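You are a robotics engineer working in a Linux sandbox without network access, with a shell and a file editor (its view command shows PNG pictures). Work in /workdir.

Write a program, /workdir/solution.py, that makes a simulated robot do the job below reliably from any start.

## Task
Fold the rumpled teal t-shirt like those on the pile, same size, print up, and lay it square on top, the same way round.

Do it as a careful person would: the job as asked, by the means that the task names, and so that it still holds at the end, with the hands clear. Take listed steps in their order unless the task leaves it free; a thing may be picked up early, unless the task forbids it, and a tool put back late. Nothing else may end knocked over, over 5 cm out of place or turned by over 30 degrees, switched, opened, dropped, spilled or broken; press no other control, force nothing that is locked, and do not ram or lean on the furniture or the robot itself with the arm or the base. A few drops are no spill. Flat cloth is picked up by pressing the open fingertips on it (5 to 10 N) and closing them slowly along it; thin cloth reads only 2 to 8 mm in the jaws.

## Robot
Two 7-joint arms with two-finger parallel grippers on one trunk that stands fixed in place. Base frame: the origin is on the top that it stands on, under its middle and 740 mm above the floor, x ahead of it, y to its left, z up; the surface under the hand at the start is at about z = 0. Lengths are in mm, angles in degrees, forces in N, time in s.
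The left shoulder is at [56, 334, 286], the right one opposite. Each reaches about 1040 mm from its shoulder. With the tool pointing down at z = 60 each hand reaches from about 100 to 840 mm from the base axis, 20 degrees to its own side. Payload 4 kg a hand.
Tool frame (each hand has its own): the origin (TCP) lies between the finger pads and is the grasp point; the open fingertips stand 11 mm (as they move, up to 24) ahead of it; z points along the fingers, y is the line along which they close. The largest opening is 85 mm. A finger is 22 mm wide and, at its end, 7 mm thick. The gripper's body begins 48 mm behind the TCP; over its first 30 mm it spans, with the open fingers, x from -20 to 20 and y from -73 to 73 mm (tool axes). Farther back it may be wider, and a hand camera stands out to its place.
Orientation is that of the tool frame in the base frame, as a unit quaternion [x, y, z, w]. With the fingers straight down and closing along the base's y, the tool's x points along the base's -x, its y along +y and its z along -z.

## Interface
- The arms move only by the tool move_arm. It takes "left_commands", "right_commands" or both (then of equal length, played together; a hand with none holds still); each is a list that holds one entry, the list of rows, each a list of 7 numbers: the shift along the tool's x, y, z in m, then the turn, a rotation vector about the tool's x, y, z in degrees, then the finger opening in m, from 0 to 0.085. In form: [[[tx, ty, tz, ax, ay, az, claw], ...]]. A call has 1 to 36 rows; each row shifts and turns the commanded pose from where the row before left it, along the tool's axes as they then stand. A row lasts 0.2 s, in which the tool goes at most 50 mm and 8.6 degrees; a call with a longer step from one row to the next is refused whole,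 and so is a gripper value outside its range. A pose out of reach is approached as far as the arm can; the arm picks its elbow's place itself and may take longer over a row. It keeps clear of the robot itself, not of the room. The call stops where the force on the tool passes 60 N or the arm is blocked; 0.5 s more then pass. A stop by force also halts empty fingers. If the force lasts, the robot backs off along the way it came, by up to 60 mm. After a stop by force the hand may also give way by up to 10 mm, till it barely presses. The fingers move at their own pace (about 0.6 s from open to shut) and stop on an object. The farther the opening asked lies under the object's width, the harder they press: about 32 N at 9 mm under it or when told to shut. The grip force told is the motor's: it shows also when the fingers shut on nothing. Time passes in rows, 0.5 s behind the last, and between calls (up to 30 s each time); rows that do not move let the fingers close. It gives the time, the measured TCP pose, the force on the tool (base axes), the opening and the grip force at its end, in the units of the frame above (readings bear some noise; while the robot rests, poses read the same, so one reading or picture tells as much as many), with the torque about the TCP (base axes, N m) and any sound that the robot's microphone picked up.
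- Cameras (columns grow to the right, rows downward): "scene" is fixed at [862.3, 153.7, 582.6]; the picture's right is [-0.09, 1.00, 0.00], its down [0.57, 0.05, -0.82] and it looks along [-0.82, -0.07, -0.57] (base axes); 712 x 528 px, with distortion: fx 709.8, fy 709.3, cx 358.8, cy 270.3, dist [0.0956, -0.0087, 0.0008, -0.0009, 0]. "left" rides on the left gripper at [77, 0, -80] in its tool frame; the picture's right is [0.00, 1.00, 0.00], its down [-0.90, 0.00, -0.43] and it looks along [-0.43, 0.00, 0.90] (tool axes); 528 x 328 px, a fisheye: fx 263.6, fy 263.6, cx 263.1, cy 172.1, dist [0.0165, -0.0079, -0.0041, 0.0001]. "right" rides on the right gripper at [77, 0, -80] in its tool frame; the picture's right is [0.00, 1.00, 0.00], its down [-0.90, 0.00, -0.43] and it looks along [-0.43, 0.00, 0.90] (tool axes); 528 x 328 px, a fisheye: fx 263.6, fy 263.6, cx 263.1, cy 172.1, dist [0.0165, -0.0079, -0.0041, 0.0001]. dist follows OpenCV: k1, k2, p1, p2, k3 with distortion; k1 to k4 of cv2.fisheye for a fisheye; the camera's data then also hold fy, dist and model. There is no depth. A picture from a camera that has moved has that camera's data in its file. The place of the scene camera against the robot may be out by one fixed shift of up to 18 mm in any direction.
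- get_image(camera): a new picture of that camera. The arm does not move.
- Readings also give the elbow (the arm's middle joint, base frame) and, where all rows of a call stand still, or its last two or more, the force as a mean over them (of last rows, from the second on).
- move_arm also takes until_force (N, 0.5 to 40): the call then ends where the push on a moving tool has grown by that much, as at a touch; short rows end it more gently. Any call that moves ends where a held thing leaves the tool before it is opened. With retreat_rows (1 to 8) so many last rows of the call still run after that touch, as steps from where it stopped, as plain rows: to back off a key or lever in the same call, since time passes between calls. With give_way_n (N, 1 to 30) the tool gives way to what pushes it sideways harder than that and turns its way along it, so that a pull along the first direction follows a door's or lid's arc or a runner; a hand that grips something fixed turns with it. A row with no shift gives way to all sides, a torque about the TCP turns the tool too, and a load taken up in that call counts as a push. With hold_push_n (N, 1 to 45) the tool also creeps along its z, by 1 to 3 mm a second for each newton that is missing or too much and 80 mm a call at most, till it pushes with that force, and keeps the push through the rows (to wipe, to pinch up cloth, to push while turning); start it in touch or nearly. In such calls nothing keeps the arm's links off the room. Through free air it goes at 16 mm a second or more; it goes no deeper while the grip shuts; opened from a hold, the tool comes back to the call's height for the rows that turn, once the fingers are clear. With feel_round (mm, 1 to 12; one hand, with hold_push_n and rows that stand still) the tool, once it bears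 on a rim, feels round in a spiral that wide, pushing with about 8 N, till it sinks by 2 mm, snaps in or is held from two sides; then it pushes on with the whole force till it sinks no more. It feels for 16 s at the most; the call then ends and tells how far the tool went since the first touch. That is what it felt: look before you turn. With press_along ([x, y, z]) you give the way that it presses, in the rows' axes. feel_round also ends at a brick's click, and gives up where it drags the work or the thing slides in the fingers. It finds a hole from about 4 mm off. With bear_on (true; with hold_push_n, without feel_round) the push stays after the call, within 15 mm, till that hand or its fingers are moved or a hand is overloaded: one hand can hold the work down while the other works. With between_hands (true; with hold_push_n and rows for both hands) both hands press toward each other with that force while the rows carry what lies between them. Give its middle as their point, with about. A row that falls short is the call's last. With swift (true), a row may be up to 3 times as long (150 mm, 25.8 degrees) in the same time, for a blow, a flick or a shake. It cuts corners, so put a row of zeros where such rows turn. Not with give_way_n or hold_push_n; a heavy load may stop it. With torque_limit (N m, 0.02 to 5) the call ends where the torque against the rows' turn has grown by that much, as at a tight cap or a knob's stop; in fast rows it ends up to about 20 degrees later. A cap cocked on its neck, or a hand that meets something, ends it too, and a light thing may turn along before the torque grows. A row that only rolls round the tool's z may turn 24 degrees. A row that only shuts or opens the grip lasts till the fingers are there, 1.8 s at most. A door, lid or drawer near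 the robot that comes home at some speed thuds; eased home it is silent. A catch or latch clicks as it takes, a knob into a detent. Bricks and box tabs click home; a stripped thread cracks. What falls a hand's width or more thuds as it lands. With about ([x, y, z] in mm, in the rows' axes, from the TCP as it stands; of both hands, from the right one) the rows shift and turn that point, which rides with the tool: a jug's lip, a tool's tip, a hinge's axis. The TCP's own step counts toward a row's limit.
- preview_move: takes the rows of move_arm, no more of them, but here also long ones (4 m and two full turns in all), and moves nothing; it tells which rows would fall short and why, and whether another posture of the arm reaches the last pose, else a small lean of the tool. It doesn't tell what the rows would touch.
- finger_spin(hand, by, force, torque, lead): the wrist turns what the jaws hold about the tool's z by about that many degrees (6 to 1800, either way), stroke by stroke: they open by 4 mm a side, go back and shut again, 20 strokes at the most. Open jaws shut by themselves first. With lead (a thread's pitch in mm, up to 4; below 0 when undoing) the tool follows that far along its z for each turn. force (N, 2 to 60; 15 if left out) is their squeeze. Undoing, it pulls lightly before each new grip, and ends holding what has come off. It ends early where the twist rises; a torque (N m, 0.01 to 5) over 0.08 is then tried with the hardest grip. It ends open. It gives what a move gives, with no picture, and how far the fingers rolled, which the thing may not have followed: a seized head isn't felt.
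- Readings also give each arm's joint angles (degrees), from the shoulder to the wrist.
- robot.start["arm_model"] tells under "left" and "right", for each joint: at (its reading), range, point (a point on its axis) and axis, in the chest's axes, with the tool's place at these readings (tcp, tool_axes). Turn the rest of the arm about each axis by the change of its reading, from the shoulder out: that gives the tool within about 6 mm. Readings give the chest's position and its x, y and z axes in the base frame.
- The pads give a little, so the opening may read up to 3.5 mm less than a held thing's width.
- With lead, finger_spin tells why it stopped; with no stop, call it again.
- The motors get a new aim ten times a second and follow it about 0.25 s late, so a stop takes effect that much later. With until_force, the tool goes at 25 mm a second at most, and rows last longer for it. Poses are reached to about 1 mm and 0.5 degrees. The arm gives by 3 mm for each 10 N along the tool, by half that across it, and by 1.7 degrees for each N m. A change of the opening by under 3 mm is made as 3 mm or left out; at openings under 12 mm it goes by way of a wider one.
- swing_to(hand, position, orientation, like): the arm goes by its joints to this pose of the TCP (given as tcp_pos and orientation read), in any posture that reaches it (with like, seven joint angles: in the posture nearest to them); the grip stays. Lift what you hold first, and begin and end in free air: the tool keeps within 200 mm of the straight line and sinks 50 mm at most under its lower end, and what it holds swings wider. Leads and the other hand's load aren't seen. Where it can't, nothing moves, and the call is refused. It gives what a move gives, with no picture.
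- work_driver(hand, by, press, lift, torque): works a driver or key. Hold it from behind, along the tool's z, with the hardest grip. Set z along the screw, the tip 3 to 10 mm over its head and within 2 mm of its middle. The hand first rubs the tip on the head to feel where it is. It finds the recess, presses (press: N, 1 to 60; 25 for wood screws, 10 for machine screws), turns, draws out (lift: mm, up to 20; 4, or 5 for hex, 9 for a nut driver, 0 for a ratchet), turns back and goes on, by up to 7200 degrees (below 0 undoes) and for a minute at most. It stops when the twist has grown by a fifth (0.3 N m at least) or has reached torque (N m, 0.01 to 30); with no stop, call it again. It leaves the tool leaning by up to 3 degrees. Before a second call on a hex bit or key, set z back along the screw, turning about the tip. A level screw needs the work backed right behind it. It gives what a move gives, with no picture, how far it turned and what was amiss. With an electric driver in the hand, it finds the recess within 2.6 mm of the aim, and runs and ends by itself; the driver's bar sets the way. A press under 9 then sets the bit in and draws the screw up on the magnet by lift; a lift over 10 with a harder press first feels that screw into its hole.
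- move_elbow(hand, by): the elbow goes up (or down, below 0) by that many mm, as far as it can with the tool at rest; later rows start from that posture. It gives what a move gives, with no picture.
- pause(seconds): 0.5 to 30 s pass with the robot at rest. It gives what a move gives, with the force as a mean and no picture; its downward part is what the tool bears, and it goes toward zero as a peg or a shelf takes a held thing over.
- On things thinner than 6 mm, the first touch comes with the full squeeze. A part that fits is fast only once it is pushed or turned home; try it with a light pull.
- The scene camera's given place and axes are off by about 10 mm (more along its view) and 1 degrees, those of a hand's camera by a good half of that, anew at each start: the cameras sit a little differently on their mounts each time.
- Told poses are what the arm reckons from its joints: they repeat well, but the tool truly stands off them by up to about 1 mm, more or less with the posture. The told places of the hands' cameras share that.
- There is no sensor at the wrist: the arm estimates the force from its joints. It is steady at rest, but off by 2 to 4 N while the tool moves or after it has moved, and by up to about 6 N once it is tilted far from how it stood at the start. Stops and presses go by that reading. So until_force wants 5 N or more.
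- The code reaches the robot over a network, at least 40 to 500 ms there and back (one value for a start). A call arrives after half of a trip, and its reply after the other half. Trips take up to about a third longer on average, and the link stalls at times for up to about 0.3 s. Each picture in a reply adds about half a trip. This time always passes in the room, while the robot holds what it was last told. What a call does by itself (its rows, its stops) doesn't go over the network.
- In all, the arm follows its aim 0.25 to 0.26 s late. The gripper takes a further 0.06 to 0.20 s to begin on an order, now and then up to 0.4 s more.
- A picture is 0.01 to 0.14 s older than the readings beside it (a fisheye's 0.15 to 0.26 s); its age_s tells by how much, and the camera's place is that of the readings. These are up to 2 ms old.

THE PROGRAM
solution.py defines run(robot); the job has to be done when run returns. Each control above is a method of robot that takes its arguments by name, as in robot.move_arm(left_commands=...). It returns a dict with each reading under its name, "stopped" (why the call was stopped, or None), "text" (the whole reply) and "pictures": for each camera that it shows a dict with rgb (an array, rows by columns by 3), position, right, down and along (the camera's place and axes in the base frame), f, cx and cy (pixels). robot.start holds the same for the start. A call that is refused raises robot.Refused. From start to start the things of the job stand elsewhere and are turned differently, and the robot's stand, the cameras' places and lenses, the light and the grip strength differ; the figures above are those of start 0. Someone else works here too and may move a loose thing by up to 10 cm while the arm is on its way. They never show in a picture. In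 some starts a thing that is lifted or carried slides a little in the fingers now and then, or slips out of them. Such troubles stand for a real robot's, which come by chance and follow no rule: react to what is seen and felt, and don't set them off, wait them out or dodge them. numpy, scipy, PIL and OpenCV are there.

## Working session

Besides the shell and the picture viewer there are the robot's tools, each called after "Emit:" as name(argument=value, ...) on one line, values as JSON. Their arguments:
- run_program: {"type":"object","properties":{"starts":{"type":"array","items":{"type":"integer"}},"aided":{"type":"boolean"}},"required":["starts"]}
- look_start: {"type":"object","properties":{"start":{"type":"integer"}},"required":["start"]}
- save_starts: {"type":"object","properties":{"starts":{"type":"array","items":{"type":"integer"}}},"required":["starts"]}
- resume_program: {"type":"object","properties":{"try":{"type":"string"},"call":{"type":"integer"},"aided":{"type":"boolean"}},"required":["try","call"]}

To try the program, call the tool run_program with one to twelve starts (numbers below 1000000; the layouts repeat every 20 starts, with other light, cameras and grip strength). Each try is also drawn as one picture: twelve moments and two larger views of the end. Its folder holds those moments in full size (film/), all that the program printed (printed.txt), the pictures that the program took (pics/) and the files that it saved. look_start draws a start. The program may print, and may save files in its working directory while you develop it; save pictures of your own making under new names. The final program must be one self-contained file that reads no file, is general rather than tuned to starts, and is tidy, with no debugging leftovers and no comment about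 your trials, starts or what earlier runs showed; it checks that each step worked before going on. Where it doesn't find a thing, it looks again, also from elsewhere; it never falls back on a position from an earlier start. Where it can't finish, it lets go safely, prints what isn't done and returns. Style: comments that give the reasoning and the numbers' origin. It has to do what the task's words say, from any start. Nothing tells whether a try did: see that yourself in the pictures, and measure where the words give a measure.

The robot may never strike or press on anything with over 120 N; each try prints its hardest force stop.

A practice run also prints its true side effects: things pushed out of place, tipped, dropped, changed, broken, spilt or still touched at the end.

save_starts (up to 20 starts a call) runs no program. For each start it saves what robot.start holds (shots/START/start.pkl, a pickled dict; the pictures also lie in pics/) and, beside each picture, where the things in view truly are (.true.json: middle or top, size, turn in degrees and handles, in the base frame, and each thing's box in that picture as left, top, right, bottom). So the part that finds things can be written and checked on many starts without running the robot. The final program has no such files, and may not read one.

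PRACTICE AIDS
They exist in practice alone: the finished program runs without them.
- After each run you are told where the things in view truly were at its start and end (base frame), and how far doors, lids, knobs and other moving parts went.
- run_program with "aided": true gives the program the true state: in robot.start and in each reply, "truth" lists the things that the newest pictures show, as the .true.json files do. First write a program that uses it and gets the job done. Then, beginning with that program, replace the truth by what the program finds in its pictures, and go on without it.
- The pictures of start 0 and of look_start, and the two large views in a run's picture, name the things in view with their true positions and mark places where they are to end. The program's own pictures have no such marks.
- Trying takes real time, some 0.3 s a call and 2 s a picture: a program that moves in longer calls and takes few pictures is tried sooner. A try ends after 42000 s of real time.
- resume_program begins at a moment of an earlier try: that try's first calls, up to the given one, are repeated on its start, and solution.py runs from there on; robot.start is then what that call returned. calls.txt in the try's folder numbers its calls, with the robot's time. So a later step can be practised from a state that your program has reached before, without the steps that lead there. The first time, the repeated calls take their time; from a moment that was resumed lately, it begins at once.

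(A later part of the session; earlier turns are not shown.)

```bash
cd /workdir && cat src/e_shirt.py src/e_sight.py
```

```text
# ---------------------------------------------------------------- the shirt's outline

# Half the outline of the shirt lying flat, in mm along it from the hem and across from its middle:
# hem corner, armpit, the cuff's two corners, shoulder, the collar's side, back of the neck.
HALF_OUTLINE = np.array([(0, 0), (0, 155), (246, 157), (238, 197), (311, 250), (380, 135), (422, 53), (413, 0)], float)
OUTLINE = np.vstack([HALF_OUTLINE[:-1] * (1, -1), HALF_OUTLINE[:0:-1]])
HEM_CORNER, SLEEVE_TIP, LENGTH = HALF_OUTLINE[1], HALF_OUTLINE[4], 422.0
# The inner finger is set down this far inside an edge: enough for a firm hold, little enough to lie flat again.
INSET = 24.0
SIDE_INSETS = np.array([(-4, -INSET), (15, -INSET)])


def trace(polygon, step):
    """Evenly spaced points round a counter-clockwise polygon, and the outward direction at each."""
    loop = np.vstack([polygon, polygon[:1]])
    run = np.concatenate([[0], np.cumsum(norm(np.diff(loop, axis=0)))])

    def sample(shift):
        return np.stack([np.interp(np.arange(0, run[-1], step) + shift, run, c, period=run[-1]) for c in loop.T], -1)
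    return sample(0), -left_of(unit(sample(10) - sample(-10)))


class Cloth:
    """The shirt as it is seen lying on the table."""

    def __init__(self, sight, mask):
        self.sight, self.grid, self.mask = sight, sight.grid, mask
        self.points, self.ink = self.grid.xy[mask], self.grid.xy[mask & sight.ink]
        self.middle, self.area = self.points.mean(0), len(self.points) * self.grid.step ** 2
        border = max(cv2.findContours(mask.astype(np.uint8), cv2.RETR_EXTERNAL, cv2.CHAIN_APPROX_NONE)[0], key=len)
        border = self.grid.place(border[:, 0])
        border = ndimage.gaussian_filter1d(border[::-1], 1.5, axis=0, mode="wrap")
        self.edge, self.normal = trace(border, 3.0)
        # The border runs through the outermost cells' middles.
        self.edge += self.normal * self.grid.step / 2
        self.tree = spatial.cKDTree(np.column_stack([self.edge, 22 * self.normal]))

    def ends(self):
        """The two points of the outline that lie farthest apart."""
        apart = norm(self.edge[:, None] - self.edge)
        return self.edge[list(np.unravel_index(np.argmax(apart), apart.shape))]

    def outermost(self, way, near=None, within=60.0):
        """The outline's point that lies farthest in that direction, of those near a place."""
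        edge = self.edge if near is None else self.edge[norm(self.edge - near) < max(within, norm(self.edge - near).min() + 10)]
        return edge[np.argmax(edge @ way)]

    def within(self, spot):
        """The nearest place where a finger is wholly on the cloth."""
        inner = self.grid.xy[grow(self.mask, -round(FINGER_HALF_WIDTH / self.grid.step))]
        return inner[np.argmin(norm(inner - spot))] if len(inner) else spot

    def run(self, spot, way):
        """How far the cloth goes on from that spot in that direction."""
        steps = np.arange(0.0, 600, 2)
        return steps[np.argmin(self.grid.read(self.mask * 1.0, spot + steps[:, None] * way) > 0.5)]

    def bite(self, corner, misses):
        """Where to pinch that corner, farther in after pinches that came up empty, and the bearing in which it points."""
        inward = unit(self.points[norm(self.points - corner) < 45].mean(0) - corner)
        return self.within(corner + inward * (INSET + 8 * min(misses, 2))), float(bearing(-inward))

    def askew(self, facing):
        """By how many degrees the straight edge that faces about that way is turned off it."""
        off = wrap(bearing(self.normal) - facing)
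        edge = self.edge[np.abs(off) < 25]
        if len(edge) < 20:
            return 45.0
        along, across = Place(self.middle, facing).local(edge).T
        return -np.degrees(np.arctan(np.polyfit(across, along, 1)[0]))

    def fit(self, outline):
        """Where a shape lies of which at least a part shows in the outline. Best first."""
        points, normals = trace(outline, 10.0)
        centre, grid, guesses = points.mean(0), Grid.round(self.middle, 300, 10.0), []
        for heading in range(0, 360, 4):
            # Each pair of points that face the same way votes for a place.
            turn = Place(np.zeros(2), heading)
            i, j = np.nonzero(turn.world(normals) @ self.normal[::2].T > 0.97)
            votes = np.histogram2d(*grid.cell(self.edge[::2][j] - turn.world(points - centre)[i]).T, np.arange(61) - 0.5)[0]
            votes = ndimage.gaussian_filter(votes, 1.0)
            for cell in np.argwhere((votes == ndimage.maximum_filter(votes, 7)) & (votes > 0.7 * votes.max())):
                guesses.append((votes[tuple(cell)], Place(grid.place(cell) - turn.world(centre), heading)))
        chosen = []
        for _, guess in sorted(guesses, key=lambda guess: -guess[0]):
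            if len(chosen) < 24 and not any(abs(wrap(guess.heading - c.heading)) < 9 and norm(guess.world(centre) - c.world(centre)) < 30
                                            for c in chosen):
                chosen.append(guess)
        return sorted((Fit(self, outline, guess) for guess in chosen), key=lambda fit: -fit.score)


class Fit:
    """A shape laid over the cloth's outline, starting from a guess, and how well it agrees."""

    def __init__(self, cloth, outline, place):
        self.cloth = cloth
        points, normals = trace(outline, 6.0)
        for reach in (25, 20, 16, 13, 12, 12):
            here, facing = place.world(points), Place(np.zeros(2), place.heading).world(normals)
            apart, nearest = cloth.tree.query(np.column_stack([here, 22 * facing]))
            agrees = np.exp(-(apart / reach) ** 2)
            pivot = here.mean(0)
            slopes = np.column_stack([facing, dot(left_of(here - pivot), facing) / 200])
            weighted = slopes.T * agrees
            step = np.linalg.solve(weighted @ slopes + 0.5 * np.eye(3), weighted @ dot(cloth.edge[nearest] - here, facing))
            turn = np.degrees(step[2] / 200)
            place = Place(Place(pivot + step[:2], turn).world(place.origin - pivot), place.heading + turn)
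        self.place = place
        inside = cloth.grid.paint(place.world(outline))
        cell = cloth.grid.step ** 2
        self.stray = (cloth.mask & ~grow(inside, round(10 / cloth.grid.step))).sum() * cell
        self.missing = (~cloth.mask & grow(inside, -round(10 / cloth.grid.step))).sum() * cell
        # The length of outline that agrees; cloth outside the shape counts against it.
        self.score = 6.0 * agrees.sum() - self.stray / 40

    def corner(self, spot, facing, within=60.0):
        """The cloth's outermost point near that spot of the shape and in that direction, both in the shape's frame."""
        return self.place.local(self.cloth.outermost(Place(np.zeros(2), self.place.heading).world(facing), self.place.world(spot), within))

    def side_corners(self, side):
        return np.array([self.corner(SLEEVE_TIP * (1, side), (0.15, side), 90.0), self.corner(HEM_CORNER * (1, side), (-1, side))])

    def side_misfits(self, side):
        """How far the sleeve's tip and the hem's corner on that side are from where they belong."""
        return norm(self.side_corners(side) - np.array([SLEEVE_TIP, HEM_CORNER]) * (1, side))

    def side_picks(self, side):
        """Where to pinch those two."""
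        return np.array([self.cloth.within(pick) for pick in self.place.world(self.side_corners(side) + SIDE_INSETS * (1, side))])

    def end(self, across, way):
        """How far along the cloth ends on that line, toward the collar (way 1) or the hem (-1)."""
        local = self.place.local(self.cloth.edge)
        return local[np.argmax(way * local[:, 0] - 10 * excess(np.abs(local[:, 1] - across) - 5)), 0]

    def ridges(self, flaps):
        """How much of the flat shirt's body, beside those flaps, is lighter or darker than its surroundings by over
        4 percent, as slopes are; the middle of the worst ridge; and the direction across that."""
        grid, bands = self.cloth.grid, []

        def blur(image, mm):
            return cv2.GaussianBlur(image * 1.0, (0, 0), mm / grid.step)

        for view in self.cloth.sight.views:
            rgb, shown = view.flatten(grid, 4.0)
            part = grow(is_cloth(rgb) & shown, -5) & self.cloth.mask
            fine, wide = (blur(np.log(rgb[..., 1] + 1) * part, mm) / (blur(part, mm) + 1e-6) for mm in (7, 30))
            bands.append(np.ma.array(fine - wide, mask=~part))
        band = np.ma.median(np.ma.stack(bands), 0).filled(0)
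        # The sleeves' seams are dark too, and are left out.
        body = grid.paint(self.place.world([(15, -135), (230, -135), (260, -105), (385, -95), (385, 95), (260, 105), (230, 135), (15, 135)]))
        for flap in flaps:
            body &= ~grow(grid.paint(self.place.world(flap)), round(22 / grid.step))
        down, right = (slope * (body & grow(self.cloth.mask, -7)) for slope in np.gradient(band))
        # Squared as complex numbers, the slopes on a ridge's two flanks add up.
        grain = blur(right ** 2 - down ** 2, 30) + 2j * blur(right * down, 30)
        worst = np.unravel_index(np.argmax(np.abs(grain)), grid.shape)
        return (np.abs(band) > 0.04)[body].sum() * grid.step ** 2, grid.xy[worst], np.degrees(np.angle(grain[worst])) / 2


# ---------------------------------------------------------------- what lies on the table

class Sight:
    """What several views agree on at the level z. A thing that stands higher covers different
    ground in each of them, so a cell is bare if any view shows wood there. hidden: a box to see past."""

    def __init__(self, views, grid, z, hidden=None):
        self.views, self.grid = views, grid
        self.wood, self.seen, teal = (np.zeros(grid.shape, bool) for _ in range(3))
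        self.inks = []
        near = round(6 / grid.step)
        for view in views:
            rgb, shown = view.flatten(grid, z)
            if hidden is not None:
                block = np.vstack([at(hidden.corners(14), level) for level in (0.0, hidden.top + 4)])
                shadow = view.land(view.rays(block), z)
                shown &= ~grid.paint(shadow[spatial.ConvexHull(shadow).vertices])
            green, cloth = greenness(rgb), grow(grow(is_cloth(rgb) & shown, -1), 1)
            # The blurred border is cut half way between the two colours.
            bare = shown & (green < -0.03) & grow(grow(view.is_wood(rgb), -1), near + 1)
            whole = ndimage.binary_fill_holes(grow(grow(cloth, 2 * near), -2 * near)) & ~bare
            ink = np.zeros(grid.shape, bool)
            if cloth.any():
                ink = grow(whole, -near) & (green < 0.5 * np.median(green[cloth])) & (rgb[..., 0] > 1.3 * np.median(rgb[cloth, 0]))
            self.wood |= bare
            self.seen |= bare | grow(whole, 1)
            teal |= whole
            self.inks.append(ink)
        self.cloth = ndimage.binary_fill_holes(grow(teal, 1) & ~self.wood)
        self.ink = np.any(self.inks, 0) & self.cloth

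    def pieces(self, least):
        """The pieces of cloth that cover at least so many square mm, largest first."""
        return [piece for piece in patches(grow(grow(self.cloth, -1), 1)) if piece.sum() * self.grid.step ** 2 > least]


def box_round(points, top=0.0):
    middle, (a, b), angle = cv2.minAreaRect(points.astype(np.float32))
    return Box(np.array(middle), angle + 90 * (b > a), max(a, b), min(a, b), top)


def print_level(views, middle):
    """The height at which the views agree on the print round that place, and how well they do (0 to 1)."""
    grid = Grid.round(middle, 170, 2.5)

    def agreement(z):
        inks = [ndimage.gaussian_filter(ink.astype(float), 1.0).ravel() for ink in Sight(views, grid, z).inks if ink.sum() > 150]
        if len(inks) < 2:
            return 0.0
        inks = unit(np.array(inks))
        return float((inks @ inks.T)[np.triu_indices(len(inks), 1)].mean())

    rough = max(np.arange(0.0, 150, 10), key=agreement)
    return max((agreement(z), z) for z in rough + np.arange(-8, 9, 2))[::-1]


def folded_shirt(views, middle, top=None):
    """How well the views agree on a print near that place, and the folded shirt that bears it; None if what is there isn't one."""
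    top, agreement = print_level(views, middle) if top is None else (top, 1.0)
    # Its rounded edges reach out farthest some 10 mm below the top.
    sight = Sight(views, Grid.round(middle, 280, 1.5), top - 10)
    for piece in sorted(sight.pieces(15000), key=lambda piece: norm(sight.grid.xy[piece].mean(0) - middle))[:1]:
        points, ink = sight.grid.xy[piece], sight.grid.xy[piece & sight.ink]
        box = box_round(points, top)
        if len(ink) < 200 or len(points) * sight.grid.step ** 2 < 0.82 * box.length * box.width or box.distance(middle) > 20:
            break
        # The print begins below the collar and runs on to the fold, so it lies off the middle, away from the collar.
        offset = box.local(ink.mean(0))
        if abs(offset[1]) > abs(offset[0]):
            box = replace(box, heading=box.heading + 90, length=box.width, width=box.length)
        return agreement, replace(box, heading=wrap(box.heading + 180 * (box.local(ink.mean(0))[0] > 0)))
    return agreement, None


class Table:
    """The table's top, and how much free room there is round each spot of it."""

    def __init__(self, views):
        self.grid = grid = Grid((-900, -1200), (1200, 1200), 4.0)
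        sight = Sight(views, grid, 0.0)
        wood = patches(grow(grow(sight.wood, -2), 2))
        if not wood:
            raise Trouble("no table in sight")
        # The views show the top's rim too, which makes it look some 8 mm larger on every side.
        self.from_edge = -box_round(grid.xy[grow(wood[0], -1)]).distance(grid.xy) - 8
        self.pieces = [grid.xy[piece] for piece in sight.pieces(4000) if (self.from_edge[piece] > 0).mean() > 0.5]
        # Where no view shows wood or cloth, something stands.
        free = np.any([view.is_wood(rgb) & shown for view in views for rgb, shown in [view.flatten(grid)]], 0) | grow(sight.cloth, 5)
        posts = np.min([norm(grid.xy - place) for place, *_ in POSTS], 0) - POST_RADIUS
        fixtures = grow(grow(~free & (self.from_edge > 16) & (posts > 25), -1), 3)
        self.from_fixtures = ndimage.gaussian_filter(grid.depth(~fixtures).clip(-50, 400), 1.5)
        # Cloth and fingers give the fixtures a wide berth, as a light sign is soon knocked over.
        self.from_things = self.from_standing = np.minimum(self.from_fixtures - 30, posts)
        # Hanging cloth must not get between the columns or behind them.
        robot = [(-900, -385), (115, -385), (115, -260), (55, -100), (55, 100), (115, 260), (115, 385), (-900, 385)]
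        self.from_robot = np.minimum(grid.depth(~grid.paint(robot)), self.from_fixtures)
        # shunned: the hands and spots at which a hand has failed to take hold; worn: sites that were used, and how much that counts against them.
        self.pile, self.shunned, self.worn = None, [], []

    def mark(self, pile):
        # The lower shirts stick out from under the top one by a finger's width.
        self.pile, self.from_things = pile, np.minimum(self.from_standing, pile.distance(self.grid.xy) - 12)

    def over_pile(self, points):
        return np.hypot(excess(self.pile.distance(points)), excess(points[..., 2] - self.pile.top))

    def over_fixtures(self, points):
        # What stands on a shop's table is taken to be 10 cm tall.
        return np.hypot(excess(self.grid.read(self.from_fixtures, points[..., :2])), excess(points[..., 2] - 100))

    def cells(self, xy):
        cells = np.clip(np.rint(self.grid.cell(xy)).astype(int), 0, np.array(self.grid.shape[::-1]) - 1)
        return cells[..., 1], cells[..., 0]

    def room(self, xy, overhang=0.0):
        """How far xy is from the nearest thing in the way, or from the table's edge moved out by overhang."""
        cells = self.cells(xy)
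        return np.minimum(self.from_things[cells], self.from_edge[cells] + overhang)


def viewpoints(target, table, height, turn=0.0, apart=170.0):
    """Poses in which both cameras look down at the target, one from each side, with the fingers out of its way."""
    offsets = np.stack(np.meshgrid(*[np.arange(-600, 601, 30.0)] * 2), -1).reshape(-1, 2)
    poses, first = {}, None
    for h in sorted(HANDS, key=lambda h: norm(target - FOOT[h])):
        heading = np.full(len(offsets), bearing(target - FOOT[h]) + SIDE[h] * turn)
        # The middle of the view that the fingers leave free is 15 degrees off the tool's axis, toward them.
        lean = toward(heading) * (15 + np.degrees(np.arctan2(-dot(offsets, toward(heading)), height)))[:, None]
        axes = tool_axes(heading, lean)
        p = at(target + offsets, height) - axes @ np.array([77.0, 0.0, -80.0])
        posture = Posture(h, p, heading, axes)
        fault = posture.faults(table).sum(-1) + (0 if first is None else posture.clash(first))
        k = np.argmin(norm(offsets - (0, SIDE[h] * apart)) + 30 * fault)
        poses[h] = Pose(p[k], heading[k], lean[k], 85.0)
        first = poses[h].posture(h)
    return poses
```

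```bash
cd /workdir && cat src/f_hands.py src/g_ways.py
```

```text
# ---------------------------------------------------------------- looking and handling

class Worker:
    """The robot with its eyes and hands, and what it knows of the table."""

    def __init__(self, robot):
        self.robot, self.arms = robot, Arms(robot)
        self.mounts = {h: np.zeros(6) for h in HANDS}
        self.table = None
        # Where the fingers last let go of the cloth, the side that they left folded in as they laid it out,
        # and how many pinches in a row have come up empty.
        self.released, self.tucked, self.misses = np.zeros((0, 2)), [], 0

    def photos(self, poses):
        # The last rows stand still, as a fisheye's picture is up to 0.26 s old.
        self.arms.play({h: [pose, pose] for h, pose in poses.items()})
        return [View(h, self.robot.get_image(camera=h)["pictures"][h], self.mounts[h]) for h in poses]

    def look(self, target, height=600.0):
        """Four views of the target, so that fingers and arms hide no part of it in all of them."""
        views = []
        for poses in (viewpoints(target, self.table, height), viewpoints(target, self.table, height - 40, turn=45.0, apart=130.0)):
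            if self.arms.swing(poses):
                views += self.photos(poses)
        if not views:
            raise Trouble("the cameras can't be brought over the table")
        return views

    def ready(self, plan):
        """Go to where the plan begins. False if the arms can't get there, or can't follow it from there."""
        return (self.arms.swing({**PARKED, **{h: way[0] for h, way in plan.poses.items()}})
                and self.arms.can_play({h: way[1:] for h, way in plan.poses.items()}))

    def handle(self, plan, pin=False, turn_back=False, least=0.8):
        """Pinch the cloth, take it along the plan's ways, and let go of it. least: what the jaws must then read;
        empty they read 0, with a single fold of this cloth about 2 mm. If it slips from one hand,
        the other lays it down all the same, or with turn_back where it came from."""
        arms, ways = self.arms, plan.ways
        self.pinch(plan, least)
        self.released, self.tucked = np.array([grip.way[-1, :2] for grip in plan.grips.values()]), []
        grip = next(iter(plan.grips.values()))
        reached, last = 0, len(grip.way) - 1
        for stop in ([grip.rest] if grip.rest else []) + [last]:
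            done = arms.play({h: way[reached + 1:stop + 1] for h, way in ways.items()})
            slipped = min(map(arms.width, ways)) < 0.8
            if slipped or not done:
                reached = min(range(reached, stop + 1), key=lambda k: sum(norm(way[k].p - arms.aim[h].p) for h, way in ways.items()))
                if max(map(arms.width, ways)) > 0.8:
                    rest = range(reached, 0, -1) if turn_back else range(min(reached + 1, last), last + 1)
                    arms.play({h: [way[k] for k in rest or [1]] for h, way in ways.items()})
                self.drop(ways)
                raise Trouble("the cloth slipped on the way" if slipped else "an arm was cut short on the way")
            reached = stop
        self.let_go(plan, pin)

    def drop(self, hands):
        """Open the jaws where they are, and rise."""
        aim = self.arms.aim
        self.arms.play({h: [aim[h].moved(0, 40.0), aim[h].moved(UP * excess(HOVER + 25 - aim[h].p[2]), 40.0)] for h in hands})

    def retire(self):
        """Let go of whatever is held, and take the hands away from the work."""
        try:
            self.drop(HANDS)
            self.arms.swing(PARKED)
        except (Trouble, self.robot.Refused) as trouble:
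            print("The hands are not parked:", trouble)

    def shun(self, plan, hands):
        self.table.shunned += [(h, plan.grips[h].way[0, :2]) for h in hands]

    def come_down(self, plan, ways):
        """Sink to 45 mm over the first of these poses, and then go through them, pressing on what is there."""
        if not (self.arms.play({h: [plan.poses[h][0].moved(0, way[0].gap), way[0].moved(UP * 45)] for h, way in ways.items()})
                and self.arms.play({h: [way[0].moved(UP * 10), *way] for h, way in ways.items()}, pressing=True)):
            self.shun(plan, [h for h in ways if h + " hand" in self.arms.now["text"]] or ways)
            self.drop(ways)
            raise Missed("a hand did not get down to the cloth")

    def pinch(self, plan, least):
        # The inner finger stays where it is put down and pins the cloth, while the outer one sweeps the edge up to it.
        # Aiming 1 mm into the table presses with 5 to 8 N, as the arm gives by 3 mm for 10 N.
        depth, ways = 0.6 + 0.6 * min(self.misses, 2), {}
        for h, grip in plan.grips.items():
            gaps = grip.gap * np.array([1, 1, 0.8, 0.6, 0.4, 0.2, 0, 0, 0])
            ways[h] = [plan.ways[h][0].opened(gap, toward(grip.out[0])).moved(UP * (np.sin(np.radians(grip.cant)) * gap / 2 - depth)) for gap in gaps]
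        self.misses += 1
        self.come_down(plan, ways)
        empty = [h for h in ways if self.arms.width(h) < least]
        if empty:
            self.shun(plan, empty if self.misses > 2 else [])
            self.drop(ways)
            raise Missed("a pinch came up short")
        self.misses = 0

    def let_go(self, plan, pin):
        """Open with the trailing finger at rest, so that the held edge unrolls forward, stroke it flat, and rise.
        With pin, that finger first comes down on the cloth and keeps it from springing back."""
        arms, ways = self.arms, {}
        if pin:
            arms.touch_down(plan.ways, 16.0)
        for h, grip in plan.grips.items():
            on, wide = grip.onward(), grip.loose * grip.gap
            opening = [arms.aim[h].opened(gap, on).moved(-on * lag) for gap, lag in [(12.0, 3), (0.7 * wide, 2), (wide, 0)]]
            stroke = [plan.ways[h][-1].opened(wide, on).moved(on * s + UP * z) for s, z in [(0, 0), (grip.wipe, 0), (grip.wipe, 35)]]
            ways[h] = opening + stroke + [plan.poses[h][-1].moved(0, wide)]
        if not arms.play(ways):
            self.drop(ways)

    def rub(self, plan):
        """Press the shut fingertips on the cloth, slide them along their ways, and rise."""
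        self.come_down(plan, {h: [way[0]] * 2 for h, way in plan.ways.items()})
        self.arms.play({h: way[1:] + way[-1:] * 2 for h, way in plan.ways.items()}, pace=10.0, pressing=True)
        if not self.arms.play({h: [self.arms.aim[h].moved(UP * 30), poses[-1]] for h, poses in plan.poses.items()}):
            self.drop(plan.ways)


# ---------------------------------------------------------------- the ways of the fingertips

def fold_grips(picks, ends, height, **how):
    """An edge goes over on an arc that is flatter than a half circle, so that it doesn't pull on the fold."""
    angle, grips = np.linspace(0, np.pi, 11), []
    for pick, end in zip(picks, ends):
        xy = pick + (end - pick) * ((1 - np.cos(angle)) / 2)[:, None]
        z = 0.375 * norm(end - pick) * np.sin(angle) + height * np.minimum(1, angle / 1.2)
        grips.append(Grip(at(xy, z), np.full(len(angle), bearing(pick - end)), **how))
    return either_hand(grips)


def rub_grips(starts, ends, heights):
    """Shut fingertips slide in straight lines. How deep they aim sets how hard they press."""
    out = np.full(5, bearing(starts[0] - starts[1]))
    return either_hand([Grip(at(np.linspace(start, end, 5), z), out + 90, 45.0, 110.0, gap=0.0, wipe=0.0) for start, end, z in zip(starts, ends, heights)])


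def clear_of_columns(xy):
    """The nearest place where an arm can hold its hand high: not over its own column."""
    for foot in FOOT.values():
        xy = xy + unit(xy - foot) * excess(300 - norm(xy - foot))
    return xy


def transit(start, end, top):
    """The points at which hanging cloth is carried from one place to another, at that height or above."""
    if min(start[0], end[0]) > -60:
        return at([clear_of_columns(np.maximum((start + end) / 2, (220, -np.inf)))], top)
    # What stands behind the robot is reached round the mast, through the middle of the gap between it and a column.
    turns = np.clip(np.linspace(bearing(start), bearing(end), 5)[1:-1], -125, 125)
    return at(toward(turns) * (175 + 1.5 * excess(90 - np.abs(turns)))[:, None], top)


def lay_grips(bites, middle, ends, travel, hang, drag, base=0.0, floor=0.0, height=10.0, slack=15.0, **how):
    """Peel the cloth off the table till it hangs free, and lay it down again while travelling on, so that it
    trails out flat behind the hands. bites: (place, bearing of the edge); middle: of the cloth as it lies;
    ends: where the fingertips let go; hang: the cloth's length below them; drag: how far its end is to slide;
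    base and floor: the levels from which it is taken and on which it is laid."""
    picks, ends, way = np.array([bite[0] for bite in bites]), np.array(ends), toward(travel)
    first, last = picks.mean(0), ends.mean(0)
    # A hand that ends farther on has more cloth under it, and rides higher by as much.
    lead = (ends - last) @ way
    top, start = hang + max(base, floor) + 25, last - way * (hang + drag)
    peak = first + unit(middle - first) * min(norm(middle - first), 0.5 * hang)
    peak = clear_of_columns(peak + unit(start - peak) * min(norm(start - peak), 40))
    peel = np.array([(0, 0, 0), (0.15, 0.28, 0), (0.45, 0.58, 0.1), (0.8, 0.85, 0.3), (1, 1, 0.5)])
    carried = np.vstack([transit(peak, start, top), at(start, top)])
    # The cloth is paid out straight down as the hands go on.
    down = np.array([(0.08, 0.9), (0.3, 0.72), (0.55, 0.5), (0.78, 0.28), (0.93, 0.12), (1, 0)])
    centre = np.vstack([at(first + (peak - first) * peel[:, :1], base + (top - base) * peel[:, 1]), carried,
                        at(start + (last - start) * down[:, :1], floor + height + (hang - height) * down[:, 1])])
    rest = len(centre) - len(down) - 1
    turned, raised = (np.pad(begun, (0, len(centre) - len(begun)), constant_values=1) for begun in ([*peel[:, 2], 0.8], peel[:, 1]))
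    landed = np.pad(np.pi / 2 * down[:, 0] ** 2, (rest + 1, 0))
    tilt = at(np.sin(landed)[:, None] * way, np.cos(landed) * raised)
    choices = []
    for hands in itertools.permutations(HANDS, len(bites)):
        if len(bites) == 1:
            turn, half, line = wrap(travel - bites[0][1], 180) * turned, np.zeros(len(turned)), 0.0
        else:
            # The line from the right hand to the left one turns the way round on which the arms don't cross.
            before, after = (SIDE[hands[0]] * (pair[0] - pair[1]) for pair in (picks, ends - lead[:, None] * way))
            line = 90 + wrap(bearing(before) - 90)
            turn = (90 + wrap(bearing(after) - 90) - line) * turned
            half = (norm(before) + (norm(after) - norm(before)) * turned) / 2
        choices.append({h: Grip(centre + at(SIDE[h] * half[:, None] * toward(line + turn), 0.0) + ahead * tilt, out + turn, slack, rest=rest, **how)
                        for h, (_, out), ahead in zip(hands, bites, lead)})
    return choices


def mirror(point, a, b):
    across = left_of(unit(b - a))
    return point - 2 * ((point - a) @ across) * across


def strokes(cloth, ridge, across):
    """Ways to pull a ridge flat, best first: one hand pins the cloth on one side of it, and the other draws the edge on its far side
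    outward. A pleat holds up to 40 mm of cloth; once it is out, the lighter finger slides."""
    outward = bearing(ridge - cloth.middle)
    options = []
    for way in across + np.array([0, 20, -20, 180, 200, 160]):
        ahead, behind = (cloth.run(ridge, s * toward(way)) - 22 for s in (1, -1))
        behind = min(behind, max(100, 220 - ahead))
        if ahead > 0 and behind > 20 and ahead + behind > 150:
            points = ridge + np.outer([ahead, -behind, ahead + 45, -behind], toward(way))
            # Strokes that fan out from the middle gather no cloth between them.
            options.append((ahead + abs(wrap(way - across, 180)) + abs(wrap(way - outward)), rub_grips(points[:2], points[2:], (0.5, -3.0))))
    return [choices for _, choices in sorted(options, key=lambda option: option[0])]


def slides(outline, place, site):
    """Ways to draw a flat shape from one place to another by two spots on its leading side, best first."""
    points, normals = trace(outline, 20.0)
    spots = points - 28 * normals
    spots = spots[spatial.distance.cdist(spots, points).min(1) > 24]
    starts, ends = place.world(spots), site.world(spots)
    way = unit((ends - starts).mean(0))
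    # The two hands need 130 mm between them.
    crowded = np.where(spatial.distance.cdist(starts, starts) < 130, np.inf, 0.0)
    for fan in (0.7, 0.35, 1.5):
        leads = np.add.outer(*(starts @ (way + s * fan * left_of(way)) for s in (1, -1))) - crowded
        pair = list(np.unravel_index(np.argmax(leads), leads.shape))
        yield rub_grips(starts[pair], ends[pair], (0.5, 0.5))


class Pattern:
    """The folds that bring the flat shirt to the size of those on the pile, in the shirt's own frame."""
    # The two hands hold the strip this far from its middle, where the flaps are.
    SPREAD = np.array([67.0, -67.0])

    def __init__(self, pile):
        # The flaps ease outward while the shirt is carried, so the hem end is folded narrower, to hide under the chest.
        self.half_top, self.half_hem = pile.width / 2 + 1, pile.width / 2 - 8
        # Where along the shirt the hem comes to lie: the thick cross fold takes up 3 mm. It must stay short of the shoulders.
        self.hem = min(2 * (LENGTH - pile.length - 3), 398.0)
        self.length = LENGTH - self.hem / 2 - 3

    def crease(self, side):
        return np.array([0, side * self.half_hem]), np.array([LENGTH, side * self.half_top])

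    def beyond(self, points, side):
        return side * points[:, 1] > np.interp(points[:, 0], (0, LENGTH), (self.half_hem, self.half_top))

    def outline(self, sides):
        """The outline with these sides folded in."""
        points = trace(OUTLINE, 4.0)[0]
        for side in sides:
            points = points[~self.beyond(points, side)]
        return points

    def flap(self, side):
        """What that side covers once it is folded in."""
        points = self.outline([])
        return np.array([mirror(point, *self.crease(side)) for point in points[self.beyond(points, side)]])

    def side_picks(self, side):
        return (np.array([SLEEVE_TIP, HEM_CORNER]) + SIDE_INSETS) * (1, side)

    def side_fold(self, place, side, picks):
        return fold_grips(picks, [place.world(mirror(place.local(pick), *self.crease(side))) for pick in picks], 13.0)

    def lay(self, bites, middle, site, to, tuck, gap):
        """Trail the shirt out by a sleeve and a hem corner, which end on the side 'to' of the site.
        With tuck, that side never comes down beyond its crease: the hands turn back and fold it in."""
        ends = self.side_picks(to)
        hang, travel = SLEEVE_TIP[1] + abs(ends[:, 1].mean()) + 10, site.heading + 90 * to
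        if not tuck:
            return lay_grips(bites, middle, site.world(ends), travel, hang, drag=60.0, gap=gap, wipe=12.0)
        # They turn 130 mm up. The cloth then slants down at about 50 degrees, and so lags 60 mm behind.
        lays = lay_grips(bites, middle, site.world(ends) + 60 * toward(travel), travel, hang - 20, drag=100.0, gap=gap)
        return [{h: replace(grip, way=np.vstack([grip.way[:-2], fold[h].way[5:]]), out=np.pad(grip.out, (0, 4), "edge")) for h, grip in lay.items()}
                for lay, fold in zip(lays, self.side_fold(site, to, site.world(ends)))]

    def hem_fold(self, place, edge=lambda across: 0.0):
        """edge: how far along the strip begins, at so many mm across it."""
        begins = np.array([edge(across) for across in self.SPREAD])
        # A hem that is merely askew pulls straight when it is lifted. Where a corner is turned in, the pinch
        # lies deeper in the cloth, and has to stop short by as much.
        line = np.linspace(-40, 40, 5)
        tucks = excess(begins - np.polyval(np.polyfit(line, [edge(across) for across in line], 1), self.SPREAD))
        return fold_grips(place.world(np.column_stack([begins + INSET, self.SPREAD])),
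                          place.world(np.column_stack([self.hem - INSET - tucks, self.SPREAD])), 22.0, skew=25.0, gap=36.0, wipe=0.0)

    def packet(self, place):
        return Box(place.world((LENGTH - self.length / 2, 0)), place.heading, self.length, 2 * self.half_top, 20.0)

    def carry(self, packet, pile, misses=0):
        """The packet is taken by its fold, which leaves the collar uncreased. Trailed onto the pile from beyond its collar end,
        it comes to lie print up."""
        # The inner plies turn back short of the outer one. A deep pinch clamps them too, so that no flap opens while it hangs.
        inset, drag, how = 38.0 + 7 * min(misses, 2), 50.0, dict(wring=14.0)
        if pile.origin[0] < 60:
            # Among the robot's posts there is room neither for a long way nor for opening the jaws wide.
            inset, drag, how = 52.0, 22.0, dict(wring=30.0, loose=0.35)
        local, gap = np.column_stack([np.full(2, inset - packet.length / 2), self.SPREAD]), inset + 20
        # Bent the other way at the release, the fold ends some 8 mm nearer to the fingers than it began.
        ends = pile.world(local * (1, -1) - (8, 0))
        # The inner finger stands on 12 mm of cloth, and the outer one has to reach the table.
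        return lay_grips([(pick, packet.heading + 180) for pick in packet.world(local)], packet.world((-packet.length / 4, 0)), ends,
                         pile.heading + 180, hang=packet.length - inset, drag=drag, floor=pile.top, height=20.0, slack=8.0,
                         skew=20.0, gap=gap, wipe=0.0, cant=np.degrees(12.0 / gap), **how)
```

```bash
cd /workdir && cat src/h_sites.py src/dev.py dev/hook.py dev/x7.py
```

```text
# ---------------------------------------------------------------- where to work

def rank_places(table, needs, pairs, curtain, surcharge, apart):
    """Places for a piece of work, best first. needs: (points, room wanted round them, overhang allowed);
    pairs: ways of two hands at table height; curtain: points over which the cloth hangs. All in the place's own frame.
    apart: by how many mm, or a third as many degrees, the places differ at least."""
    spots = table.grid.xy[::4, ::4].reshape(-1, 2)
    spots = spots[(table.room(spots) > 0) & (norm(spots) < 900)]
    found = []
    for heading in range(0, 360, 6):
        place = Place(spots[:, None], float(heading))
        # Room that is short counts much; more of it than is needed still counts a little.
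        short = np.concatenate([room - table.room(place.world(points), overhang) for points, room, overhang in needs]
                               + [0.5 * (50 - table.from_robot[table.cells(place.world(curtain))])], -1)
        cost = 6 * excess(short.max(-1)) + 2 * excess(short).sum(-1) + 0.5 * excess(short + 40).max(-1)
        cost += surcharge(place)
        keep = np.argsort(cost)[:250]
        place, cost = Place(spots[keep, None], float(heading)), cost[keep]
        for a, b in pairs:
            a, b = place.world(a), place.world(b)
            cost += np.minimum(pair_awkwardness(a, b).max(-1), pair_awkwardness(b, a).max(-1))
        found += [(c, Place(spot, float(heading))) for c, spot in zip(cost, spots[keep])]
    tried = []
    for cost, place in sorted(found, key=lambda entry: entry[0]):
        if not any(norm(place.origin - t.origin) < apart and abs(wrap(place.heading - t.heading)) < apart / 3 for t in tried):
            tried.append(place)
            yield cost, place


def fold_sites(table, pattern, done, surcharge, apart, laid_by=0):
    """Where the hands may reach all that is left to fold once these sides are done. laid_by: the side by which the shirt is brought there."""
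    sides = [s for s in (1, -1) if s not in done]
    pairs = [[np.array([pick, mirror(pick, *pattern.crease(s))]) for pick in pattern.side_picks(s)] for s in sides]
    pairs.append([np.array([(along, across) for along in (INSET, pattern.hem / 2, pattern.hem)]) for across in pattern.SPREAD])
    if laid_by in done:
        pairs.append([[pick - (0, 60 * laid_by)] for pick in pattern.side_picks(laid_by)])
    # The outer finger comes down beside each edge that is pinched, and must find the table there.
    beside = [(-15, across) for across in pattern.SPREAD]
    beside += [(corner + (0, 15)) * (1, s) for corner in (SLEEVE_TIP, HEM_CORNER) for s in sides]
    needs = [(trace(pattern.outline(done), 45.0)[0], 8, 20), (np.array([(80, 0), (195, 0), (310, 0)]), 100, 20), (np.array(beside), 15, 0)]
    curtain = np.array([(-30, 310), (100, 310), (230, 310), (360, 310)]) * (1, -laid_by)
    if laid_by:
        needs.append((np.array([SLEEVE_TIP + (-30, 45), SLEEVE_TIP + (-90, 20), HEM_CORNER + (-25, 50)]) * (1, -laid_by), 5, 100))

    def surcharges(place):
        # The packet turns over on its way to the pile; beyond that, the wrists can't turn it far.
        turn = 2 * excess(abs(wrap(place.heading - table.pile.heading - 180)) - 70)
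        return surcharge(place) + turn + sum(weight * excess(1 - norm(place.origin[:, 0] - site.origin) / 120 - abs(wrap(place.heading - site.heading)) / 45)
                                             for site, weight in table.worn)
    return rank_places(table, needs, pairs, curtain if laid_by else curtain[1:3], surcharges, apart)


def site_cost(site, done, table, pattern):
    """How hard the folds that are left and the carry would be for a shirt lying there; infinite if none of them can come next."""
    def cost(choices, tolerance=4.0):
        return min((plan.cost for plan in plan_moves(choices, table, tolerance)), default=np.inf)

    sides = [cost(pattern.side_fold(site, s, site.world(pattern.side_picks(s)))) for s in (1, -1) if s not in done]
    if sides and min(sides) == np.inf:
        return np.inf
    last = cost(pattern.hem_fold(site))
    if last < np.inf:
        last += cost(pattern.carry(pattern.packet(site), table.pile), 7.0)
    # A later step that is out of reach takes one more slide.
    return np.minimum([*sides, last], 50.0).sum() if sides else last


def lanes(table, middle):
    """Where to draw the shirt out by one corner, which ends at the place's origin, so that both its ends can be pinched."""
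    line = np.column_stack([np.arange(-500, 1, 50.0), np.zeros(11)])
    # It may come to lie 150 mm to either side, and slides off the table if much of it hangs over: the edge counts far more than the pile.
    needs = [(line[2:-1], 85, -55), (line[1:], 0, -110), (np.array([(10, 0), (-420, 0), (-500, 0)]), 50, 0), (np.array([(-560, 0)]), 20, 60)]
    return rank_places(table, needs, [(line[-1:], line[:3])], [(-560, 0)],
                       lambda place: 0.03 * norm(place.world([(-580, 0)])[:, 0] - middle) + 0.1 * norm(place.world([(-250, 0)])[:, 0] - (350, 0)), 90.0)


def spreads(table, a, b):
    """Where to lay the shirt down by two far ends, so that either end can be pinched together with the far corner."""
    half = np.array([(15, 0), (15, 80), (15, 165), (15, 250), (-100, 230), (-200, 180), (-280, 130), (-290, 40)], float)
    needs = [(np.vstack([half, half * (1, -1)]), 15, 0), (np.array([(-120, -100), (-120, 0), (-120, 100)]), 100, 0),
             (np.array([(-330, -130), (-330, 0), (-330, 130)]), 5, 60)]
    pairs = [([(0, 220)], [(0, -220)])] + [([(0, 220 * s)], [(-260, 110 * s)]) for s in (1, -1)]
    return rank_places(table, needs, pairs, [(-330, -130), (-330, 0), (-330, 130)],
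                       lambda place: 0.4 * abs(wrap(place.heading + 90 - bearing(a - b), 180)), 60.0)


import time as _time, json as _json, re as _re
_T0 = _time.time()
_print = print
def print(*a):
    with open('log.txt', 'a') as f: _print(*a, file=f)
class Spy:
    """Development wrapper that logs every call."""
    def __init__(s, robot):
        s._r = robot; s.start = robot.start; s.Refused = robot.Refused; s.n = 0; s.truth = None; s.pile = None
        s._truth(robot.start)
    def _truth(s, st):
        for t in st.get('truth') or []:
            if t['name'] == 'toddler t-shirt': s.truth = t
            if t['name'].startswith('folded') and t['centre'][2] > 45: s.pile = t
    def __getattr__(s, name):
        f = getattr(s._r, name)
        def call(**kw):
            try:
                st = f(**kw)
            except s.Refused as e:
                print('   REFUSED', name, e); raise
            s.n += 1; s._truth(st)
            extra = [l for l in st['text'].split('\n') if not l.startswith(('left_', 'right_', 'time_s', 'chest', 'pictures', 'stops so far')) and 'joints allow a turn' not in l]
            if 'left_tcp_pos' in st and name != 'preview_move':
                out = f"  #{s.n} {name} t={st['time_s']} real={_time.time()-_T0:.0f}"
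                for h in ('left', 'right'):
                    if h + '_commands' in kw or kw.get('hand') == h:
                        out += f" | {h[0]} {np.round(st[h+'_tcp_pos']).astype(int).tolist()} F{np.round(st[h+'_force']).astype(int).tolist()} w{st[h+'_gripper_width']}/{st[h+'_gripper_force']:.0f} q{np.round(st[h+'_joint angles']).astype(int).tolist()}".replace(', ', ',')
                print(out, *extra)
            elif name == 'get_image':
                t = s.truth
                print(f"  #{s.n} image {kw['camera']}", '' if not t else _json.dumps({k: t[k] for k in ('own_corners', 'neck', 'lies_open', 'top_z')}).replace('.0,', ',').replace('.0]', ']').replace(' ', ''))
            else:
                print(f"  #{s.n} {name}", *extra)
            return st
        return call
import pickle as _pickle, traceback as _tb
np.set_printoptions(precision=1,suppress=True,legacy='1.25')
_run=run; _find=Job.find; _handle=Worker.handle; _survey=Job.survey; _stack=Job.stack; _N=[0]
def _north(im): return np.ascontiguousarray(np.swapaxes(im,0,1)[::-1,::-1])
def _ortho(views,g,z):
    ims=[]
    for v in views:
        rgb,sh=v.flatten(g,z); rgb[~sh]=np.nan; ims.append(rgb)
    import warnings
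    with warnings.catch_warnings():
        warnings.simplefilter('ignore'); im=np.nan_to_num(np.nanmedian(ims,0))
    return im[...,::-1].astype(np.uint8).copy()
CAP=6000
class _Cap(BaseException): pass
def find(self,*a,**k):
    if _time.time()-_T0>CAP: raise _Cap()
    c=_find(self,*a,**k); _N[0]+=1; g=Grid.round(c.middle,330,1.5)
    im=_ortho(c.sight.views,g,4)
    cv2.imwrite(f'o{_N[0]:02d}.png',_north(im))
    _pickle.dump(dict(low=c.grid.low,mask=np.packbits(c.mask),ink=np.packbits(c.sight.ink&c.mask),shape=c.mask.shape,middle=c.middle,truth=self.robot.truth,call=self.robot.n),open(f'o{_N[0]:02d}.pkl','wb'))
    print('LOOK',_N[0],'call',self.robot.n,'middle',c.middle)
    return c
def handle(self,plan,*a,**k):
    import sys
    print('HANDLE',sys._getframe(1).f_code.co_name,'call',self.robot.n,round(plan.cost,1),round(plan.fault,1),{h:(g.way[0,:2].round().tolist(),g.way[-1].round().tolist()) for h,g in plan.grips.items()})
    return _handle(self,plan,*a,**k)
def survey(self):
    _survey(self); print('SURVEY',self.table.pile,self.where,self.mounts)
    _pickle.dump(dict(mounts=self.mounts,pile=vars(self.table.pile)),open('survey.pkl','wb'))
_check=Job.check; _C=[0]
def check(self):
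    try: return _check(self)
    finally:
        _C[0]+=1; topview(self,self.final,str(_C[0])); _pickle.dump([(v.hand,v.picture) for v in self.final],open(f'final{_C[0]}.pkl','wb'))
        t=self.robot.truth; L=self.table.pile.local
        if t: print('TRUTH neck',L(t['neck']).round(),t['neck'][2],'corners',L(t['own_corners']).round().astype(int).tolist(),t['top_z'])
_rub=Worker.rub
def rub(self,plan):
    import sys
    print('HANDLE',{'open_up':'stroke'}.get(sys._getframe(2).f_code.co_name,sys._getframe(2).f_code.co_name),'call',self.robot.n,round(plan.cost,1),round(plan.fault,1),{h:(g.way[0,:2].round().tolist(),g.way[-1].round().tolist()) for h,g in plan.grips.items()})
    return _rub(self,plan)
def oblique(self,tag='',n=1):
    # side views of the finished pile, for the record only
    c=self.table.pile.origin; ims=[]; used=[]
    for rel in (0,180,90,-90,30,-30,60,-60,150,-150,120,-120):
      for h in HANDS:
       for dist,z in ((270,230.),(230,250.)):
        b=wrap(self.table.pile.heading+180+rel); lean=toward(b)*68; ax=tool_axes(b,lean); p=at(c-toward(b)*dist,z)-ax@np.array([77.,0,-80])
        pose=Pose(p,b,lean,85.)
        if len(used)<n and all(abs(wrap(rel-u))>50 for u in used) and pose.posture(h).faults(self.table).max()<3 and pose.posture(h).clash(PARKED[OTHER[h]].posture(OTHER[h]))<1 and pose.moved(UP*170).posture(h).faults(self.table).max()<3 and self.arms.swing({**PARKED,h:pose.moved(UP*170)}):
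            v=self.photos({h:pose})[0]; self.arms.play({h:[pose.moved(UP*170)]}); u,w,_=v.pixels(at(c,60.)); M=np.array([[1,0,140-u],[0,1,80-w]],float)*2.2
            im=cv2.warpAffine(v.picture['rgb'][...,::-1].copy(),M,(616,356),flags=cv2.INTER_CUBIC); cv2.putText(im,f'{rel}',(3,16),0,0.55,(0,255,255),2); ims.append(im); used.append(rel)
    if ims: cv2.imwrite(f'side{tag}.png',np.hstack(ims))
def topview(self,views,tag=''):
    pl=self.table.pile; g=Grid((-160,-140),(160,140),0.9); g0=Grid((-160,-140),(160,140),0.9); g.xy=pl.world(g0.xy); ims=[]
    for v in views[:2]:
        im=v.flatten(g,pl.top+18)[0][...,::-1].astype(np.uint8).copy()
        cv2.polylines(im,[g0.cell([(114.5,94.5),(-114.5,94.5),(-114.5,-94.5),(114.5,-94.5)]).astype(np.int32)],True,(0,0,255),1); ims.append(_north(im))
    cv2.imwrite(f'top{tag}.png',np.hstack(ims))
Worker.rub=rub; Job.find=find; Worker.handle=handle; Job.survey=survey; Job.check=check
def run(robot):
    try: _run(Spy(robot))
    except _Cap: print('CAPPED')
    except Exception: print(_tb.format_exc()); raise

import re as _re2
np.set_printoptions(precision=0,suppress=True,legacy='1.25',linewidth=200)
def _prev(arms,ways):
    ch=arms.chains(ways,pace=1000.,turn=60.)
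    t=arms.robot._r.preview_move(**arms.rows(ch))['text']
    return ch,[(m[0],int(m[1]),m[2][18:],float(m[3])) for m in _re2.findall(r'(left|right) hand would fall short: row (\d+)[^(]*\(row \d+: ([^;]*); short by ([\d.]+)',t)]
def _gaps(h,q): return norm(q.posture(h).balls[:11,:2]-FOOT['left'])-RADII[:11]-52
def run(robot):
    job=Job(Spy(robot)); job.survey(); T=job.table; P=Pattern(T.pile); arms=job.arms
    for site in [(284,-336,66),(300,-384,78),(332,-416,96),(414,-285,114),(590,-355,148),(204,-288,354),(188,-64,312)]:
        place=Place(np.array(site[:2],float),site[2])
        for plan in plan_moves(P.carry(P.packet(place),T.pile),T,12.)[:3]:
            ok=arms.swing({h:w[0] for h,w in plan.poses.items()})
            ch,r=_prev(arms,{h:w[1:] for h,w in plan.poses.items()}) if ok else (None,[])
            print('PLAN',site,round(plan.cost),round(plan.fault,1),plan.turns,ok,r,*[f'{h[0]} H{w[-3].heading:.0f} L{w[-3].lean} @10 L{w[10].lean}' for h,w in plan.poses.items()],*[_gaps(h,ch[h][row]) for h,row,_,_ in r if row>14])
```

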